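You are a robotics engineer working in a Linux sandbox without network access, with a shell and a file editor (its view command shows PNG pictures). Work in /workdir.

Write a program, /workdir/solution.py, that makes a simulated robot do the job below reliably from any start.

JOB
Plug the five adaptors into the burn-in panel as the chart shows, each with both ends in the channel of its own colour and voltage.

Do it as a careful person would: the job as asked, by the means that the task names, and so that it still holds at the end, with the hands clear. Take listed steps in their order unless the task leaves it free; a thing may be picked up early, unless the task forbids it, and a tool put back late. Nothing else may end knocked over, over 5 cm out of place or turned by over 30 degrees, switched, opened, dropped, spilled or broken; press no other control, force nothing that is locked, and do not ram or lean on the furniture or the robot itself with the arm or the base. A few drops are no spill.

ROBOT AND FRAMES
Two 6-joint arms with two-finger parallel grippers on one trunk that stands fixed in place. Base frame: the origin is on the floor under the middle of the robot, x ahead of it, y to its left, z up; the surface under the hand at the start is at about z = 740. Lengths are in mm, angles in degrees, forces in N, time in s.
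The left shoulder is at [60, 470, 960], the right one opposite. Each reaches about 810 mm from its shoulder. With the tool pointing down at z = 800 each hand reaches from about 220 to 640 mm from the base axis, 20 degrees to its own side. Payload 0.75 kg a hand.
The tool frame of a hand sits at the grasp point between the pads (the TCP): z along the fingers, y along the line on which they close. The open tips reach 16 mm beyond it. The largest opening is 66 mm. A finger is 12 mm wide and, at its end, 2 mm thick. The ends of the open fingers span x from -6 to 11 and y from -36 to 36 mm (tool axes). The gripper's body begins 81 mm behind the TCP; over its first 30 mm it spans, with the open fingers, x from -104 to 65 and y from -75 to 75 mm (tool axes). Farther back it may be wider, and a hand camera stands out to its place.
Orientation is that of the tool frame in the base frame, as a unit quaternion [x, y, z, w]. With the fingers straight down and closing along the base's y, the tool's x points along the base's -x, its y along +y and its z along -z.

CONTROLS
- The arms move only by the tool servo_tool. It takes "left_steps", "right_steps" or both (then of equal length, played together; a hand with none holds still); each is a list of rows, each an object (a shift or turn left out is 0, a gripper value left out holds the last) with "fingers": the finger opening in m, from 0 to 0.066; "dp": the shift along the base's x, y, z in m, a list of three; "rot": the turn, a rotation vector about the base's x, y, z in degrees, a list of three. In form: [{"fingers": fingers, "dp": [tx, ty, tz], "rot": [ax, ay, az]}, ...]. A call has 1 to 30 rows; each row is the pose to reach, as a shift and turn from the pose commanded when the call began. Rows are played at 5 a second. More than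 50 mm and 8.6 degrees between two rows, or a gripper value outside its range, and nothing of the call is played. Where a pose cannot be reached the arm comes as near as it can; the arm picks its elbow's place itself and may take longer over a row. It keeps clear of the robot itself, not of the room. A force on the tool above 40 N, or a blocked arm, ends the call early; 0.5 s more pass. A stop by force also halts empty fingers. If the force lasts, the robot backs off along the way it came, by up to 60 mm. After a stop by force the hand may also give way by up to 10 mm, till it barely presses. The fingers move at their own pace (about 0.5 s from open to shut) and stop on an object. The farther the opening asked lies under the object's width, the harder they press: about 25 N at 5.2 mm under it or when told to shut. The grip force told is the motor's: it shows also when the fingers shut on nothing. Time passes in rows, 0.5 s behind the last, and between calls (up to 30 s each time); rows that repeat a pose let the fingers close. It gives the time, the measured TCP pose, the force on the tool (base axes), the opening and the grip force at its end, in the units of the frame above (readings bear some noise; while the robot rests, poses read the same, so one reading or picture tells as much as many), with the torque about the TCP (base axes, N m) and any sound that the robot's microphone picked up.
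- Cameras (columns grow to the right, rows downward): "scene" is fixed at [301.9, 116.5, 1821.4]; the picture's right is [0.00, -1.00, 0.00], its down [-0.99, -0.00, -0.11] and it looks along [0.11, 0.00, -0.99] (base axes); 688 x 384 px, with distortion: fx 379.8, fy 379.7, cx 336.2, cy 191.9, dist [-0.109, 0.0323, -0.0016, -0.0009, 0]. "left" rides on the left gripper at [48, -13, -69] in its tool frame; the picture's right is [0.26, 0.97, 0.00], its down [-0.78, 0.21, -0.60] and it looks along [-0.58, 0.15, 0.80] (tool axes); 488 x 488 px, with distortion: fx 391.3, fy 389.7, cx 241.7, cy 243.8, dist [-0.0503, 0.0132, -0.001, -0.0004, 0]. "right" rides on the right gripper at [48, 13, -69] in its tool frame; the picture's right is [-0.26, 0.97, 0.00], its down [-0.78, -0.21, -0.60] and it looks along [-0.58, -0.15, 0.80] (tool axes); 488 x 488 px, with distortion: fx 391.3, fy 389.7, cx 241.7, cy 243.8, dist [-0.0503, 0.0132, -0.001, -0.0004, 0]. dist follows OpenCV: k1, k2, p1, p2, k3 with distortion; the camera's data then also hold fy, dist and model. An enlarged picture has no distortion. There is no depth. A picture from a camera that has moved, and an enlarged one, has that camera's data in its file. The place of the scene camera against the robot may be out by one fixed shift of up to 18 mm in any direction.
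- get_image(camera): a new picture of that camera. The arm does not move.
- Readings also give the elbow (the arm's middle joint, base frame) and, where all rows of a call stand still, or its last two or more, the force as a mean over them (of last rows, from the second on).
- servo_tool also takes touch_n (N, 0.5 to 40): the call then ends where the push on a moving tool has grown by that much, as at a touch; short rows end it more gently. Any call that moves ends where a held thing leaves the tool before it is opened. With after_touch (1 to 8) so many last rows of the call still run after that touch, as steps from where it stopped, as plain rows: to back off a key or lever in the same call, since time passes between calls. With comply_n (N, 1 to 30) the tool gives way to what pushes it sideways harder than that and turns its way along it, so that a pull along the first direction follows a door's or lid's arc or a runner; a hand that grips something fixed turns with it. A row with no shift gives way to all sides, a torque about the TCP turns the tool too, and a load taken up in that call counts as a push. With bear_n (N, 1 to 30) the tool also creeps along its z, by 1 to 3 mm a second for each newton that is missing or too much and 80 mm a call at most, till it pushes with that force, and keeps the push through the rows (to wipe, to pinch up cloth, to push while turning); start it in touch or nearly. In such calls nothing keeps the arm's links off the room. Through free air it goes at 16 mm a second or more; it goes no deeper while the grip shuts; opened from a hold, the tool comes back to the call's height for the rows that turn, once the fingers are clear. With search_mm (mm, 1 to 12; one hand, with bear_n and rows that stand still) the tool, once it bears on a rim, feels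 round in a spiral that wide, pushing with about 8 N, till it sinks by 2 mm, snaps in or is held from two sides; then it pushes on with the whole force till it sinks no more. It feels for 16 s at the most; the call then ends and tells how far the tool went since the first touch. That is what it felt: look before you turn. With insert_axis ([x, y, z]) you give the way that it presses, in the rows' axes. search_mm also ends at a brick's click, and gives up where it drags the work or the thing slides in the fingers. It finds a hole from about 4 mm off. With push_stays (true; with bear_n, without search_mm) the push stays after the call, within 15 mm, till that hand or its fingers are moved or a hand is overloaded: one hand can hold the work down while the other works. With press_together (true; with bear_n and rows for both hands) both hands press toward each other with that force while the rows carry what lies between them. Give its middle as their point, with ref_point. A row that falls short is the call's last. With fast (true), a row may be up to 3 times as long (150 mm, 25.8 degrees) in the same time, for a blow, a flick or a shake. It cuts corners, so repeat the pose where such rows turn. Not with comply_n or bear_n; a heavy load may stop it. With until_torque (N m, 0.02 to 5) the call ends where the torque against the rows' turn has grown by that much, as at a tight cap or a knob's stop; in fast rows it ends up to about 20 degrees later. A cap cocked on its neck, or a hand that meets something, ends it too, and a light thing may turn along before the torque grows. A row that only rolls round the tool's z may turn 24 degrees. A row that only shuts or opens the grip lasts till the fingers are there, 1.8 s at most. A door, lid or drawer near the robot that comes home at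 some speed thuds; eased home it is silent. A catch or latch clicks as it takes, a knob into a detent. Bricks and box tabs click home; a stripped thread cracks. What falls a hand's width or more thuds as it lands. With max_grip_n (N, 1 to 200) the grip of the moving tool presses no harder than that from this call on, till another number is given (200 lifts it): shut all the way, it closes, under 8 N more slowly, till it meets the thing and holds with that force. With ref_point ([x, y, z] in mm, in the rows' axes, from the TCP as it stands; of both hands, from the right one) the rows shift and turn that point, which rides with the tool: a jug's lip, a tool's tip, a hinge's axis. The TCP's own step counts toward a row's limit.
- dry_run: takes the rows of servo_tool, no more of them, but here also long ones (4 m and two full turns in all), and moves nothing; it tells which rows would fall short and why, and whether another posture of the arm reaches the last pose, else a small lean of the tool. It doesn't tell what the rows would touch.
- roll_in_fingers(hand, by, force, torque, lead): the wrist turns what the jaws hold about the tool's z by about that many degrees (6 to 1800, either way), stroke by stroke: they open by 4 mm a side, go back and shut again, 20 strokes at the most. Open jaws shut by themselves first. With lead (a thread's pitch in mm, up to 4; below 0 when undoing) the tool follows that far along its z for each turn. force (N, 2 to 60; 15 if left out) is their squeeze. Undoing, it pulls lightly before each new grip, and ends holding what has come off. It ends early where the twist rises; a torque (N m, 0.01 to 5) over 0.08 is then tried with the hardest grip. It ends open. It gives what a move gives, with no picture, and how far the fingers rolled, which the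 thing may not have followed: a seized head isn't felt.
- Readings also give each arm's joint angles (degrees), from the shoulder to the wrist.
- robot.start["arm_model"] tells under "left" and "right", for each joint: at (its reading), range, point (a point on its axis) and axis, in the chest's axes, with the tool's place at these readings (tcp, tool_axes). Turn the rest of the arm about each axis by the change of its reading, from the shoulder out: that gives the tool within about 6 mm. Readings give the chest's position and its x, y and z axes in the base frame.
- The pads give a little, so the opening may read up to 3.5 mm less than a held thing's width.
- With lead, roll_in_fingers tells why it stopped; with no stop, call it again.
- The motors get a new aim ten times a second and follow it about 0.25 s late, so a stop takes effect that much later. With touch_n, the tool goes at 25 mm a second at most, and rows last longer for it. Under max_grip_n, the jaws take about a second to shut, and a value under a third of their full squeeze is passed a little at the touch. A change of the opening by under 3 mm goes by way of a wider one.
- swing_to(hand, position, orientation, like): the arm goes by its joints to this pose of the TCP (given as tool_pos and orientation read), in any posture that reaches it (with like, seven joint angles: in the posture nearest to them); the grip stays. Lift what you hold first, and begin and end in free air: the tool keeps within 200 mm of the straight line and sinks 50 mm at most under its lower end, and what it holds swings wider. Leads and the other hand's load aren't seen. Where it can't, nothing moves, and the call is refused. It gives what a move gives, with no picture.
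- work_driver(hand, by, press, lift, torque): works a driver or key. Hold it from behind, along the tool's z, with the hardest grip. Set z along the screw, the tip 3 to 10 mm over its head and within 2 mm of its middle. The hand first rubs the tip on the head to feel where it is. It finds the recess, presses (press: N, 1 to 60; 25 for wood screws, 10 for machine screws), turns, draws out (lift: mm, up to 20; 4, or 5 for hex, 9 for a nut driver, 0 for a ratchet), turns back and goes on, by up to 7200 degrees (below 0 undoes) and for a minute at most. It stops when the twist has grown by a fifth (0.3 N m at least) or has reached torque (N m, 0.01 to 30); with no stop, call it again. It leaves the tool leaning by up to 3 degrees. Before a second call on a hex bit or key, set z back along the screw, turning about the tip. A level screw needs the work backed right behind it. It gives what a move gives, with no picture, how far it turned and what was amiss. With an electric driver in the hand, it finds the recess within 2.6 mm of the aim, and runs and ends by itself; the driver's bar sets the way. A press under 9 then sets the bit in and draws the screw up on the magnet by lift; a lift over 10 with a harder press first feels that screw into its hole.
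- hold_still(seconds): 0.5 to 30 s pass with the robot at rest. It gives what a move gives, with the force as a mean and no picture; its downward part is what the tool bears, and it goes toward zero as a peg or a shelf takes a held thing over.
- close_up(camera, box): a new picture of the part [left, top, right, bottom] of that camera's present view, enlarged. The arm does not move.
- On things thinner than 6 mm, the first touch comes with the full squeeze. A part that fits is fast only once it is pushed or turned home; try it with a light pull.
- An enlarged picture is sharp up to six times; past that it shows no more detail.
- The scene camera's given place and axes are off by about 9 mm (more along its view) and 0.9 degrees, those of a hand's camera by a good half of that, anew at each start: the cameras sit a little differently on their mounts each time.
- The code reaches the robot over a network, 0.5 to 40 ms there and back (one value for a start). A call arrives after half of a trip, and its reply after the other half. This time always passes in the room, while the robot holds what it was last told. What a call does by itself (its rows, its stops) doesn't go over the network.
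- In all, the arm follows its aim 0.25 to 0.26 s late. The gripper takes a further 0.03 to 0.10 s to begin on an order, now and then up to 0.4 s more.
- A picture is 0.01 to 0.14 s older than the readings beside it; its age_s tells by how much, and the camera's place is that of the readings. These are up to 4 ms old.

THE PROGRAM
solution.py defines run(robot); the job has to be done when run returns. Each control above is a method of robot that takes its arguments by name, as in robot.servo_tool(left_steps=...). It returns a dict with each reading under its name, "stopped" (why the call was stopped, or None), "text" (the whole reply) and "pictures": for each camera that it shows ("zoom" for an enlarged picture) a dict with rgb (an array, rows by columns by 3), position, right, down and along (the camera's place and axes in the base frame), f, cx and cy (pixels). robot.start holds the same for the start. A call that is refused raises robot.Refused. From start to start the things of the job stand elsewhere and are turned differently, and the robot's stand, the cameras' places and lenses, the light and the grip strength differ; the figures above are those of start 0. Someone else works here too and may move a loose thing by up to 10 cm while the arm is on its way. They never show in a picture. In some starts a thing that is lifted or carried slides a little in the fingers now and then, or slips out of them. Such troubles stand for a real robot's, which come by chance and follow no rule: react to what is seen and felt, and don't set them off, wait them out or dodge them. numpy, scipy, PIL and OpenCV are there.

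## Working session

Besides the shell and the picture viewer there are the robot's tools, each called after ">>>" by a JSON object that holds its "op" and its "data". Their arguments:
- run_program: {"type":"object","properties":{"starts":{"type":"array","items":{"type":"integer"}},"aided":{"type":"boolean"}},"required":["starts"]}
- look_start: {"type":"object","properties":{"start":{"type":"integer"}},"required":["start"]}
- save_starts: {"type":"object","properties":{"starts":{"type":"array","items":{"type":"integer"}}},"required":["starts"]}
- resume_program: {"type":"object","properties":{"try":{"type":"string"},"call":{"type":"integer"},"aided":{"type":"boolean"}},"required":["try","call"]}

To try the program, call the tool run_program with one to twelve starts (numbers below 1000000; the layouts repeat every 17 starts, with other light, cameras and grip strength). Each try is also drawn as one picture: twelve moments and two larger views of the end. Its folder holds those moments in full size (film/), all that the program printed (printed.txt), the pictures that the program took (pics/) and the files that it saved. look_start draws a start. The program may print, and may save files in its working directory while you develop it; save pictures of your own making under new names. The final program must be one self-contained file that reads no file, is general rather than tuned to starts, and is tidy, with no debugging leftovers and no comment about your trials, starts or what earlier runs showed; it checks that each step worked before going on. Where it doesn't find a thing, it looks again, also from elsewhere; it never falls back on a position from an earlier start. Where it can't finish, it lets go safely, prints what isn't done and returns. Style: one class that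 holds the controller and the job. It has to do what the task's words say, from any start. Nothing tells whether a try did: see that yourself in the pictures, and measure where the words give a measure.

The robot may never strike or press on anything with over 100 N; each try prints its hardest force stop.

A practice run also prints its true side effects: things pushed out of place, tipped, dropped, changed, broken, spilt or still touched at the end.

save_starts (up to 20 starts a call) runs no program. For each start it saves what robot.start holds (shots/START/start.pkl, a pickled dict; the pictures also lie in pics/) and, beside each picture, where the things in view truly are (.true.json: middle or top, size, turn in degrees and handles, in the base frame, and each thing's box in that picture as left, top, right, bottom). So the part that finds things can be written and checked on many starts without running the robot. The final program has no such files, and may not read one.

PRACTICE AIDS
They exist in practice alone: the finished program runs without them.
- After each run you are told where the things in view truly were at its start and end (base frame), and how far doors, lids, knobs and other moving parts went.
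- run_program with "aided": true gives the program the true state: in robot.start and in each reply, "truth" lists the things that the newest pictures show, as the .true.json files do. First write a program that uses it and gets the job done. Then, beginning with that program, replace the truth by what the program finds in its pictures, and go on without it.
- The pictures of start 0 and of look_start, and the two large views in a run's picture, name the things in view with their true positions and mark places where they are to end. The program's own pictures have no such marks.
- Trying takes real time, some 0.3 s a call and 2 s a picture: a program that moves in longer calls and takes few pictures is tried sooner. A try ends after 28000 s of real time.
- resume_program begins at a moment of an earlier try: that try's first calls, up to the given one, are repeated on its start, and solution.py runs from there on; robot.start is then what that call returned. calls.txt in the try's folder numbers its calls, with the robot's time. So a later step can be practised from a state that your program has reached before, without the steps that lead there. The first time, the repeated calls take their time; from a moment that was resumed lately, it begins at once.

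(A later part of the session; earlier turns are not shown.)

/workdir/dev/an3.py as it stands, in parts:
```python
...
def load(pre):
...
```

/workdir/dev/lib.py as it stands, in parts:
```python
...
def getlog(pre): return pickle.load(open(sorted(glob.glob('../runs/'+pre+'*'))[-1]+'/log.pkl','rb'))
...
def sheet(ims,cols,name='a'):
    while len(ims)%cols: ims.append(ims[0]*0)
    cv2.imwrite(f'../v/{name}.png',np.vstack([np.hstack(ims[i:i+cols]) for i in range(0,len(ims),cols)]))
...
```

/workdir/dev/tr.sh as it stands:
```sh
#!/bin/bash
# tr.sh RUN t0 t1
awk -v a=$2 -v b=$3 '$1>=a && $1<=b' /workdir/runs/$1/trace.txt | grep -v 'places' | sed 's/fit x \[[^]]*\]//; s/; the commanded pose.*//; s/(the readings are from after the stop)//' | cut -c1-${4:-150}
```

```bash
cd /workdir/dev; for s in 7 8 0 15 9; do echo == $s; grep "carry_round\|ends_to\|free_spot\|TROUBLE\|UNANCH" ../runs/016_start$s/trace.txt | cut -c1-120; done; cat > q.py <<'EOF'
exec(open('lib.py').read())
# q.py size cols run:idx,idx ...   (mosaics after these looks)
ims=[]
for a in sys.argv[3:]:
    d,idx=a.split(':'); L=getlog(d); idx=[int(i)%len(L) for i in idx.split(',')]
    for i in idx:
        e=L[i]; im=cv2.resize(cv2.rotate(cv2.imdecode(e['pic']['rgb'],1)[:,:,::-1],cv2.ROTATE_180),(int(sys.argv[1]),)*2,interpolation=cv2.INTER_AREA)
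        cv2.putText(im,f"{d[9:]}:{i} {e['hand'][0]} {e['tag']} {e['time']:.0f}s",(3,14),0,.5,(255,0,255),1); ims.append(im)
sheet(ims,int(sys.argv[2]))
EOF
for s in 7 8 0 15 9; do grep -n "look" ../runs/016_start$s/trace.txt | awk '{printf "%s@%s ", $4,$2} END {print ""}'; done
```

```text
== 7
   29  ends_to_swap -> black mains red load
   29  carry_round black mains red load
   29   free_spot -> (-142 41 12 y-16)
   46   free_spot -> (-222 68 6 y29)
   62   free_spot -> (-100 -82 12 y1)
   76   free_spot -> (-74 -28 6 y-1)
   82    look 21 l 0 0.0 UNANCHORED [-228.7   55.1   27.5] d [0. 0. 0.] [ 0. -0. -0.]
   90     look 22 l 18 1.0 UNANCHORED [-84.4 -28.5  30.2] d [0. 0. 0.] [-0.  0. -0.]
== 8
   33  ends_to_swap -> red mains white load
   33  carry_round red mains white load
   33   free_spot -> (-157 180 12 y46)
   46     look 11 l 18 1.0 UNANCHORED [-166.3  168.1   39.4] d [0. 0. 0.] [0. 0. 0.]
   51   free_spot -> (-208 220 6 y46)
   61     look 15 l 0 0.0 UNANCHORED [-215.8  212.2   31.3] d [0. 0. 0.] [-0. -0.  0.]
   66   free_spot -> (-56 47 12 y-17)
   82   free_spot -> (-67 110 6 y16)
   88    look 21 l 0 0.0 UNANCHORED [-222.7  174.5   66.5] d [0. 0. 0.] [ 0.  0. -0.]
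   89    look 22 l 0 0.0 UNANCHORED [-206.   194.8   24. ] d [0. 0. 0.] [ 0.  0. -0.]
== 0
   35  ends_to_swap -> blue load white mains
   35  carry_round blue load white mains
   35   free_spot -> (-144 60 6 y-2)
   53   free_spot -> (-212 16 12 y13)
   68   free_spot -> (-85 221 6 y25)
   82   free_spot -> (-63 134 12 y-2)
== 15
   24  ends_to_swap -> yellow mains black load
   24  carry_round yellow mains black load
   24   free_spot -> (-172 -58 12 y67)
   41   free_spot -> (-229 -46 6 y37)
   56   free_spot -> (-102 -233 12 y-25)
   75   free_spot -> (-76 -136 6 y7)
   81    look 19 l 0 0.0 UNANCHORED [-237.4  -89.9   62.9] d [0. 0. 0.] [ 0. -0. -0.]
   82    look 20 l 0 0.0 UNANCHORED [-226.3  -55.1   26.3] d [0. 0. 0.] [ 0. -0.  0.]
== 9
   34  ends_to_swap -> white load red mains
   34  carry_round white load red mains
   34   free_spot -> (-141 -8 6 y-28)
   50   free_spot -> (-205 -22 12 y-58)
   65   free_spot -> (-62 89 6 y-0)
   74    TROUBLE stopped in row 2 (left hand): the arm was blocked; the commanded pose is now the measured one
   75   free_spot -> (-74 101 6 y-0)
   84     TROUBLE the fingers shut to 0.0 mm, not on the plug
   84   free_spot -> (-74 101 6 y-0)
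   94     TROUBLE the fingers shut to 0.0 mm, not on the plug
   95   TROUBLE the plug cannot be carried round the other
0@5 1@8 2@11 3@16 4@18 5@21 6@27 7@29 8@34 9@36 10@42 11@46 12@49 13@51 14@58 15@62 16@65 17@67 18@72 19@76 20@80 21@82 22@90 23@94 24@96 25@99 26@102 27@106 
0@5 1@8 2@10 3@16 4@18 5@21 6@24 7@30 8@33 9@37 10@39 11@46 12@51 13@53 14@55 15@61 16@66 17@68 18@70 19@77 20@82 21@88 22@89 23@98 24@102 25@105 26@107 27@110 
0@6 1@8 2@11 3@16 4@18 5@21 6@26 7@29 8@32 9@35 10@40 11@42 12@48 13@53 14@55 15@56 16@63 17@68 18@71 19@72 20@78 21@82 22@85 23@86 24@94 25@98 26@101 27@103 
0@6 1@8 2@11 3@17 4@19 5@22 6@24 7@28 8@29 9@36 10@41 11@44 12@45 13@52 14@56 15@63 16@64 17@72 18@75 19@81 20@82 21@91 22@96 23@102 24@104 25@109 26@113 27@117 
0@6 1@9 2@12 3@17 4@20 5@22 6@28 7@31 8@34 9@38 10@40 11@46 12@50 13@53 14@54 15@60 16@65 17@66 18@70 19@72 20@75 21@77 22@78 23@84 24@87 25@88 26@95 
```

```bash
cd /workdir/dev; python q.py 370 5 016_start7:12,16,20,24,25 016_start8:12,16,20,24,25 016_start0:12,17,21,25,26 016_start15:10,14,18,22,23 016_start9:12,16,18,19,21
```

```text
(no output)
```

View /workdir/v/a.png

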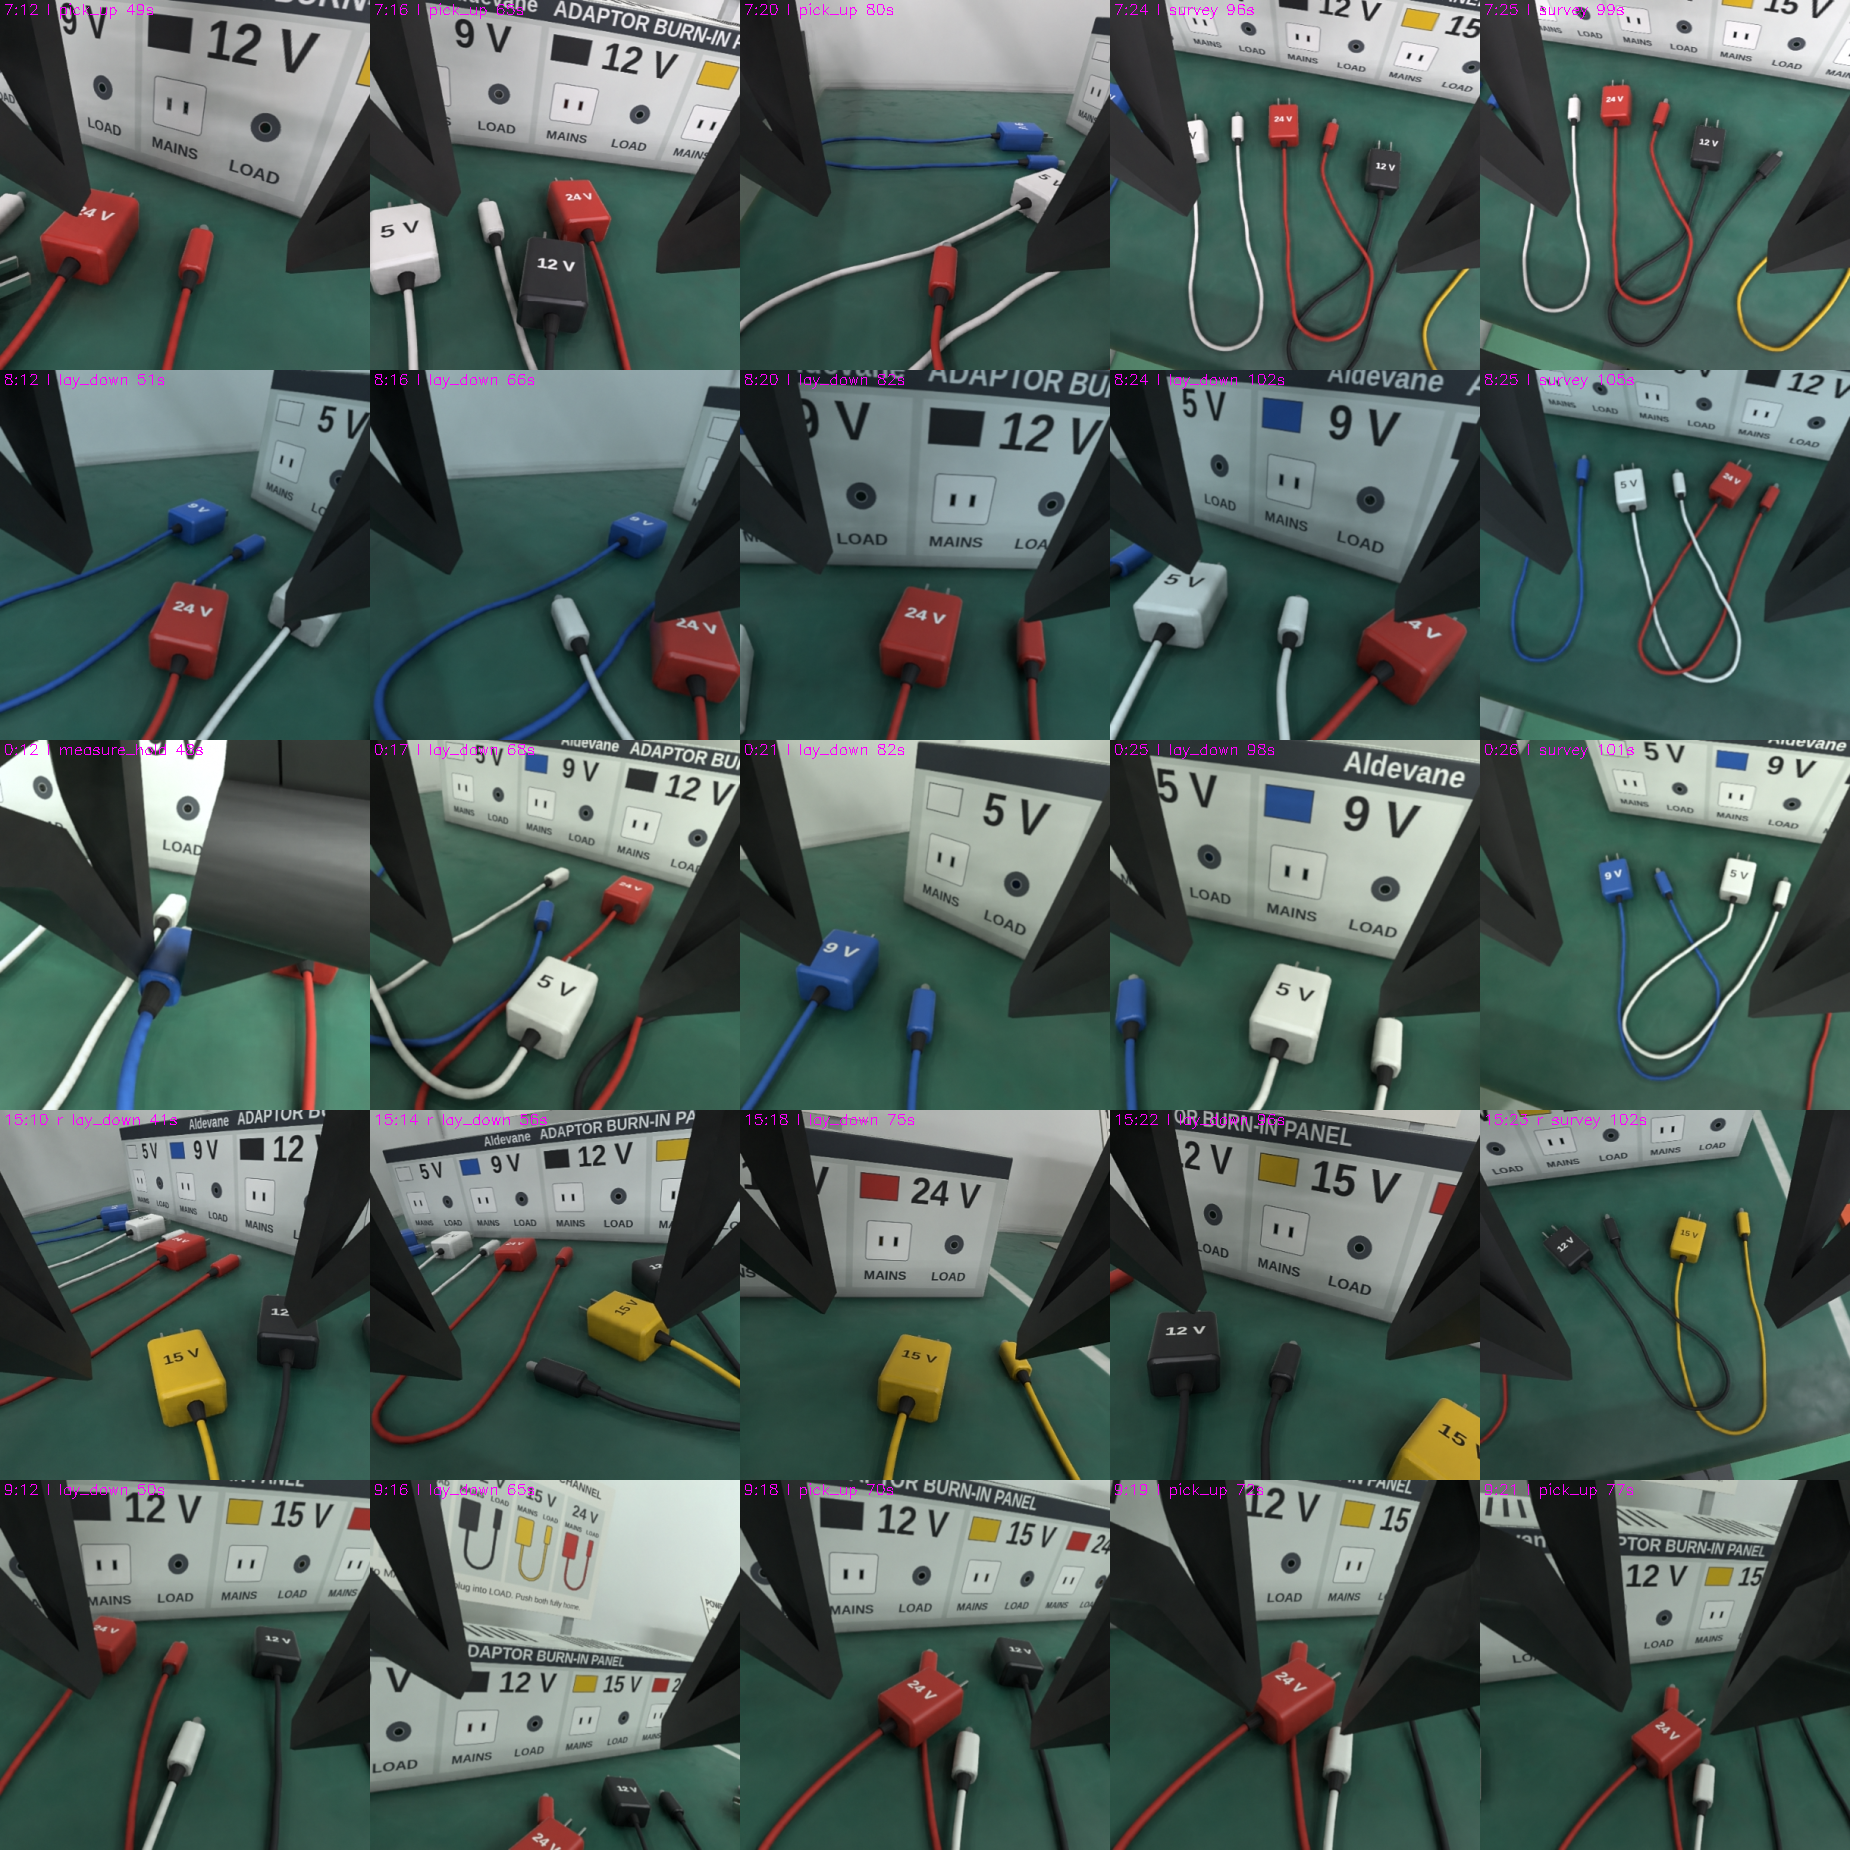

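```bash
cd /workdir/dev; ./tr.sh 016_start9 49 96 170; python q.py 370 5 016_start9:13,14,15,16,17
```

```text
   50    look 12 l 363 0.98  [-182.6   10.4   64.4] d [ 0.9  1.  -0.5] [ 0.  -0.4 -0.1]
   50    found  n 43 share 0.80 shown 1.00 (-142 -9 6 y-32) score 2.53 [0.78, 0.8, 1.0, 1.0, 0.02]
   50   free_spot -> (-205 -22 12 y-58)
   50   pick_up left red mains 42
   53    MISS left [-101.3   61.6   50.5] [-4.1 -8.1 43.7] [0.1 1.5 0.3] [39.3, 16.1, 0.0, 123.5, -80.6, 5.0, 92.9]
   53    look 13 l 294 1.0  [-111.6   47.5   93.1] d [-6.2 -6.1 -1.1] [-0.9  1.6 -2. ]
   53    found  n 67 share 0.94 shown 0.87 (-34 26 12 y-28) score 2.23 [0.72, 0.94, 0.87, 0.5, 0.5]
   54    MISS left [-68.6  44.4  27.4] [-1.4  0.7  6.7] [-0.5 -0.4 -0.6] [36.9, 29.9, 0.0, 117.8, -150.4, 11.7, 160.8]
   54    look 14 l 159 0.98  [-72.5  44.2  32.9] d [-2.5 -0.8 -1.2] [-0.1  0.6 -0.3]
   58    grip 31.3 [-21.    0.   -2.4]
   58   lay_down left (-205 -22 12 y-58)
   60    MISS left [-216.3   -4.1   31.6] [84.1 20.2 58.3] [ 0.1  0.8 17.1] [41.8, 16.9, 0.0, 124.3, -163.5, 3.5, 168.0]
   60     look 15 l 107 1.0  [-132.9   19.4   87. ] d [-0.6  3.3 -3. ] [ 0.6 -0.4  0.5]
   60    measure_hold ->  n 94 share 0.91 shown 0.77 (-117 6 89 y-40)
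   61    MISS left [-216.3   -4.1   15.6] [82.  24.2 70.3] [ 1.2 -0.1 16.4] [41.7, 16.9, 0.0, 124.6, -168.5, 3.8, 171.9]
   62    MISS left [-216.3   -4.1    9.6] [81.8 23.6 76.5] [ 1.2 -0.3 15.9] [41.7, 16.9, 0.0, 124.7, -172.4, 4.1, 175.4]
   63    MISS left [-216.3   -4.1    9.6] [81.1 23.8 76.1] [ 1.1 -0.4 16.1] [41.7, 16.9, 0.0, 124.9, -173.2, 4.3, 176.2]
   65    MISS left [-176.2   55.4  128.4] [ 5.2  0.8 12.7] [-1.2 -1.1  0.1] [41.0, 0.8, 0.0, 134.8, -165.8, -0.2, 168.5]
   65    look 16 l 443 0.98  [-166.7   60.2  141.4] d [4.2 4.  0.2] [-0.   0.7 -0.1]
   65    found None
   65   free_spot -> (-62 89 6 y-0)
   65   pick_up left white load 18
   66    MISS left [-181.1   16.1   64.8] [13.8 44.8 76.5] [-15.  -20.2  -9.3] [41.0, 0.7, 0.0, 135.1, -166.1, 0.0, 168.9]
   66    look 17 l 445 0.98  [-167.2   61.2  141.2] d [ 0.1  0.3 -0. ] [ 0.2 -0.1 -0.2]
   66    found None
   70    MISS left [-170.4   33.    64.8] [-1.3  8.8  3.5] [-6.9  1.5 -7.1] [40.7, 16.6, 0.0, 119.2, -166.3, -22.5, 174.6]
   70    look 18 l 429 0.98  [-171.8   44.    70.3] d [-0.2  2.2  2. ] [ 1.7 -1.   1.1]
   70    found  n 36 share 0.71 shown 1.00 (-143 -10 7 y-39) score 2.34 [0.68, 0.71, 1.0, 1.0, 0.09]
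   72    MISS left [-159.7    3.7   28.8] [-6.2 34.5 30.7] [-4.7  1.5  0.5] [40.7, 19.4, 0.0, 117.0, -166.3, -22.5, 174.6]
   72    look 19 l 168 1.0  [-165.8   38.1   59.9] d [ 0.1 -0.1  0.5] [0.1 0.  0.1]
   74    TROUBLE stopped in row 2 (left hand): the arm was blocked
   74   recover 
   74   survey -70 -195
   75    MISS left [-195.  -70.  170.] [ 16.6 127.5 -49.9] [ -9.4 -12.8 -38.3] [39.4, 8.3, 0.0, 119.2, -168.3, -31.5, 175.0]
   75    look 20 l 178 0.98  [-177.    58.2  119.5] d [ 1.4  0.7 -0.5] [ 0.3 -0.1  0.3]
   75   free_spot -> (-74 101 6 y-0)
   75   pick_up left white load 15
   77    MISS left [-176.9   16.2   66.5] [-1.1 42.7 52.5] [-6.1 -1.  -3.2] [39.4, 8.3, 0.0, 119.3, -168.3, -31.7, 175.1]
   77    look 21 l 178 0.98  [-177.7   59.   119.3] d [0.3 0.1 0.2] [-0.1 -0.1  0.1]
   77    found  n 33 share 0.75 shown 1.00 (-142 -9 6 y-35) score 2.42 [0.72, 0.75, 1.0, 1.0, 0.12]
   78    MISS left [-158.7    3.2   29. ] [-17.5  53.3  81.5] [-6.3 -0.7 -2.7] [39.4, 9.9, 0.0, 119.0, -167.4, -30.6, 175.0]
   78    look 22 l 175 0.98  [-176.5   56.4  110.5] d [-0.4 -0.1 -0. ] [-0.   0.1 -0.1]
   79    MISS left [-153.1   -0.7    3.9] [-19.2  52.5  88.1] [-5.8  0.1 -2.3] [39.6, 13.5, 0.0, 117.9, -167.1, -29.1, 174.7]
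   80    MISS left [-153.1   -0.7    3.9] [-17.2  47.6  77.6] [-5.4  0.2 -2.7] [40.1, 15.7, 0.0, 116.9, -167.5, -28.2, 175.0]
   80    MISS left [-153.1   -0.7    3.9] [-14.4  43.8  67.9] [-5.3  0.1 -2.7] [40.3, 17.6, 0.0, 116.2, -167.3, -26.9, 174.9]
   81    MISS left [-153.1   -0.7    3.9] [-12.9  40.2  60.4] [-5.1  0.6 -2.6] [40.5, 19.2, 0.0, 115.4, -166.9, -26.5, 174.9]
   84     TROUBLE the fingers shut to 0.0 mm, not on the plug
   84   recover 
   84   survey -70 -195
   84    MISS left [-195.  -70.  170.] [ 26.3 113.1 -85. ] [ -8.7  -9.7 -38.1] [40.1, 16.2, 0.0, 114.9, -167.4, -30.9, 175.1]
   84    look 23 l 176 0.99  [-168.9   43.    85.2] d [-0.2 -0.1  0.3] [ 0.2 -0.1  0.2]
   84   free_spot -> (-74 101 6 y-0)
   84   pick_up left white load 15
   87    MISS left [-176.7   16.    66.4] [ 9.1 25.4 20.5] [-5.   1.1 -2.8] [40.1, 16.2, 0.0, 114.5, -167.4, -31.0, 175.1]
   87    look 24 l 424 0.99  [-167.6   42.2   86.7] d [-0.1  0.8 -0.3] [-0.1  0.  -0.1]
   87    found  n 40 share 0.78 shown 1.00 (-142 -9 6 y-37) score 2.46 [0.72, 0.78, 1.0, 1.0, 0.0]
   88    MISS left [-158.9    3.4   29.1] [-4.4 35.8 53. ] [-5.2  0.9 -1.6] [40.1, 17.3, 0.0, 114.0, -167.4, -30.0, 175.1]
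   88    look 25 l 417 0.99  [-163.4   39.2   82.2] d [-0.1 -0.   0.1] [-0.1 -0.1 -0. ]
   89    MISS left [-153.5   -1.2    4. ] [-8.3 33.8 60.5] [-4.9  1.2 -0.2] [40.8, 20.6, 0.0, 112.8, -167.2, -28.3, 175.0]
   90    MISS left [-153.5   -1.2    4. ] [-6.1 30.  49.6] [-4.5  1.3 -0.5] [41.0, 22.8, 0.0, 111.6, -167.3, -27.8, 175.0]
   90    MISS left [-153.5   -1.2    4. ] [-4.6 26.4 41.4] [-4.3  1.3 -0.8] [41.4, 24.4, 0.0, 111.0, -167.5, -26.8, 175.0]
   91    MISS left [-153.5   -1.2    4. ] [-4.1 22.4 30.6] [-3.8  1.5 -1.4] [41.8, 26.4, 0.0, 110.0, -167.7, -26.3, 174.9]
   94     TROUBLE the fingers shut to 0.0 mm, not on the plug
   94   recover 
   95   TROUBLE the plug cannot be carried round the other
   95  recover 
   95  view_lead blue
   95   survey 264.8 -255 205 -16
   95    MISS left [-255.   264.8  205. ] [  89.3 -225.1 -103.4] [-15.5 -29.6 -37.5] [40.1, 15.2, 0.0, 112.3, -168.5, -35.0, 175.2]
   95    look 26 l 181 0.98  [-165.    39.7  101.5] d [ 0.7 -0.  -0.2] [0.3 0.  0.3]
```

View /workdir/v/a.png

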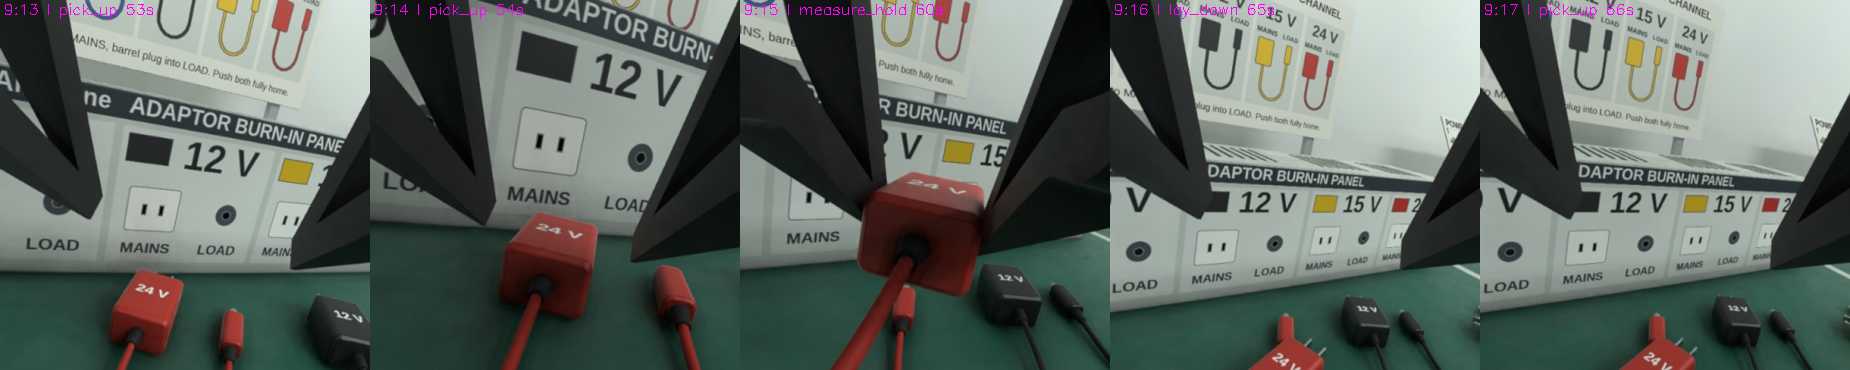

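```bash
cd /workdir/dev; python - <<'EOF'
import re,glob,numpy as np,pickle
rows=[]
for f in glob.glob('../runs/014*/trace.txt')+glob.glob('../runs/016_start[078]/trace.txt')+glob.glob('../runs/016_start15/trace.txt'):
    for l in open(f):
        if 'MISS' in l:
            v=[np.array(re.findall(r'-?\d+\.?\d*',g),float) for g in re.findall(r'\[([^\]]*)\]',l)]
            rows.append((np.linalg.norm(v[1]),np.linalg.norm(v[2]),f[8:19],l.strip()[:150]))
rows.sort(reverse=True)
for r in rows[:14]: print('%.0f %.1f'%r[:2],*r[2:])
print(len(rows),np.percentile([r[0] for r in rows],[50,90,99]),np.percentile([r[1] for r in rows],[50,90,99,100]))
for d in sorted(glob.glob('../runs/014*')):
    s,rec=pickle.load(open(d+'/rec.pkl','rb')); J=np.array([r[3][r[0]+'_joint angles'] for r in rec]); print(d[8:],'pitch min',J[:,5].min(),'roll',J[:,4].min(),J[:,4].max(),'elbow',J[:,3].min())
EOF
for s in 11 12 15 14; do echo == $s; grep -B7 -A1 TROUBLE ../runs/014_start$s/trace.txt | grep -v "places\|recover\|MISS" | sed 's/fit x \[[^]]*\]//' | cut -c1-130; done
```

```text
101 4.0 014_start14 191    MISS left [-98.4 246.8   3.9] [-40.4 -11.4  91.6] [-0.   1.3  3.8] [19.6, 0.1, 0.0, 144.0, -61.2, 1.5, 60.2]
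99 3.9 014_start14 192    MISS left [-98.4 246.8   3.9] [-40.8 -11.2  89.2] [0.2 1.6 3.5] [19.4, 0.5, 0.0, 144.0, -61.5, 1.3, 60.0]
97 3.9 014_start14 192    MISS left [-98.4 246.8   3.9] [-41.3 -10.8  86.9] [0.3 1.9 3.4] [19.3, 0.9, 0.0, 144.0, -62.4, 1.2, 60.9]
96 32.4 014_start14 196   MISS left [-195.  230.  170.] [ 54.5   8.3 -78.8] [ -3.6 -28.9 -14.1] [19.5, 0.6, 0.0, 144.1, -60.7, 2.1, 59.9]
95 4.1 014_start14 193    MISS left [-98.4 246.8   3.9] [-41.3 -10.   85.4] [0.4 2.  3.5] [19.1, 1.2, 0.0, 144.0, -63.4, 1.0, 61.8]
77 4.2 014_start14 190    MISS left [-112.8  251.7   25. ] [-26.9 -17.5  70.1] [-0.1  1.5  3.9] [19.9, 0.1, 0.0, 144.0, -58.6, 1.8, 57.9]
55 3.8 014_start14 189    MISS left [-145.9  261.9   52. ] [  3.4 -31.4  44.6] [0.1 3.5 1.4] [20.0, 0.2, 0.0, 144.0, -56.9, 2.1, 56.3]
53 4.1 014_start7/ 747    MISS right [-169.5  -98.3   25.5] [ 42.5 -32.1   1.3] [-1.4  0.  -3.9] [56.3, 49.8, 0.0, 65.8, -9.7, 49.8, 35.0]
38 0.8 014_start7/ 643    MISS left [-85.8 -83.1  70.5] [ 18.5 -27.8  17.2] [-0.3 -0.7 -0.1] [40.9, 70.4, 0.0, 13.3, 16.6, 94.7, -103.1]
36 3.2 014_start7/ 704    MISS left [ -62.3 -115.4   70.6] [-22.8  15.9 -22.9] [ 2.2  2.3 -0.4] [41.2, 65.3, 0.0, 31.4, 16.7, 86.3, -105.9]
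36 3.6 014_start7/ 492    MISS left [ -62.3 -115.5   70.5] [-18.6  11.1 -28.3] [ 2.5  2.6 -0.4] [41.3, 71.4, 0.0, 20.1, 16.6, 91.5, -104.0]
35 4.6 014_start8/ 326    MISS left [-218.1  204.2   62.4] [ 24.4 -16.3  19.1] [-2.3 -3.9 -0.6] [40.2, 0.7, 0.0, 147.2, -76.7, 18.6, 109.0]
34 3.9 014_start7/ 740    MISS right [-181.5 -146.    25.5] [ 27.4 -20.3   3.4] [-2.5 -1.6 -2.5] [61.0, 47.9, 0.0, 69.9, -22.3, 59.7, 88.7]
32 2.6 014_start7/ 742    MISS right [-181.5 -146.     9.5] [ 27.2 -17.5   1.7] [-1.2 -1.5 -1.8] [60.9, 49.3, 0.0, 70.9, -22.3, 56.2, 89.1]
654 [ 8.54634225 14.44617323 53.92211591] [ 1.19789849  2.08326667  4.56437208 32.35707032]
014_start1 pitch min 19.9 roll -64.5 14.2 elbow 41.9
014_start10 pitch min 11.6 roll -64.6 3.5 elbow 30.6
014_start11 pitch min 18.1 roll -60.7 2.9 elbow 33.1
014_start12 pitch min 16.7 roll -62.4 0.7 elbow 41.2
014_start13 pitch min 14.3 roll -67.8 2.3 elbow 40.1
014_start14 pitch min 0.9 roll -89.7 8.8 elbow 38.8
014_start15 pitch min 14.6 roll -57.6 58.1 elbow 40.1
014_start16 pitch min 18.0 roll -45.5 2.5 elbow 40.4
014_start4 pitch min 22.8 roll -62.0 1.0 elbow 43.5
014_start7 pitch min 20.9 roll -77.2 18.3 elbow 13.3
014_start8 pitch min 13.7 roll -114.0 1.8 elbow 42.5
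014_start9 pitch min 15.9 roll -47.9 10.3 elbow 36.7
== 11
   95    found  n 46 share 0.88 shown 1.00 (-116 -73 6 y-1) score 2.51 [0.75, 0.88, 1.0, 0.86, 0.0]
   95  plug_in red load
   95   pick_up right red load 33
  102    look 26 r 310 1.0  [-177.3  -82.4   36.5] d [-1.7 -1.9 -2.9] [-0.6  0.8  1.2]
  102    found  n 43 share 0.86 shown 1.00 (-115 -74 6 y-1) score 2.45 [0.64, 0.86, 1.0, 1.0, 0.0]
  102    TROUBLE the plug has moved
== 12
  456    measure_gap -> -0.6  n 82 share 0.94 shown 1.00 (1 -94 55 y1)
  456  plug_in yellow load
  456   pick_up right yellow load 27
  461    look 91 r 0 0.0 UNANCHORED [-145.1 -391.1   58.5] d [0. 0. 0.] [0. 0. 0.]
  461    found  n 50 share 0.88 shown 1.00 (-101 -396 1 y-42) score 2.56 [0.74, 0.88, 1.0, 1.0, 0.0]
  463    look 92 r 0 0.0 UNANCHORED [-119.4 -380.8   20.6] d [0. 0. 0.] [0. 0. 0.]
  463    TROUBLE the plug has moved
--
  468   look 94 r 189 0.99  [-196.3 -183.   164.8] d [-0.5 -2.9 -0.1] [-0.7  0.2  0.8]
  468  plug_in yellow load
  468   pick_up right yellow load 30
  471    look 95 r 0 0.0 UNANCHORED [-141.1 -360.1   61.5] d [0. 0. 0.] [ 0. -0. -0.]
  471    found  n 42 share 0.82 shown 1.00 (-95 -389 5 y-39) score 2.38 [0.71, 0.82, 1.0, 0.8, 0.0]
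  472    look 96 r 0 0.0 UNANCHORED [-115.5 -375.3   26. ] d [0. 0. 0.] [-0. -0.  0.]
  472    TROUBLE the plug has moved
== 15
  444     look 92 l 133 0.99  [-61.5 -96.4 106.8] d [-0.1 -0.9 -0.3] [-0.  -0.2 -0. ]
  444    measure_gap -> -0.9  n 80 share 0.93 shown 1.00 (1 -94 55 y-0)
  444  plug_in yellow load
  444   pick_up right yellow load 27
  449    look 93 r 0 0.0 UNANCHORED [-151.3 -375.5   58.9] d [0. 0. 0.] [ 0.  0. -0.]
  449    found  n 63 share 0.94 shown 1.00 (-117 -358 2 y-77) score 2.25 [0.81, 0.94, 1.0, 1.0, 0.0]
  449    TROUBLE the plug has moved
== 14
  189    found  n 49 share 0.91 shown 0.98 (-85 242 6 y-19) score 2.42 [0.83, 0.91, 0.98, 0.5, 0.0]
  190    look 44 l 251 1.0  [-139.8  234.3   95. ] d [-0.   0.1 -0. ] [ 0.2  0.  -0. ]
  196     TROUBLE the fingers shut to 0.1 mm, not on the plug
```

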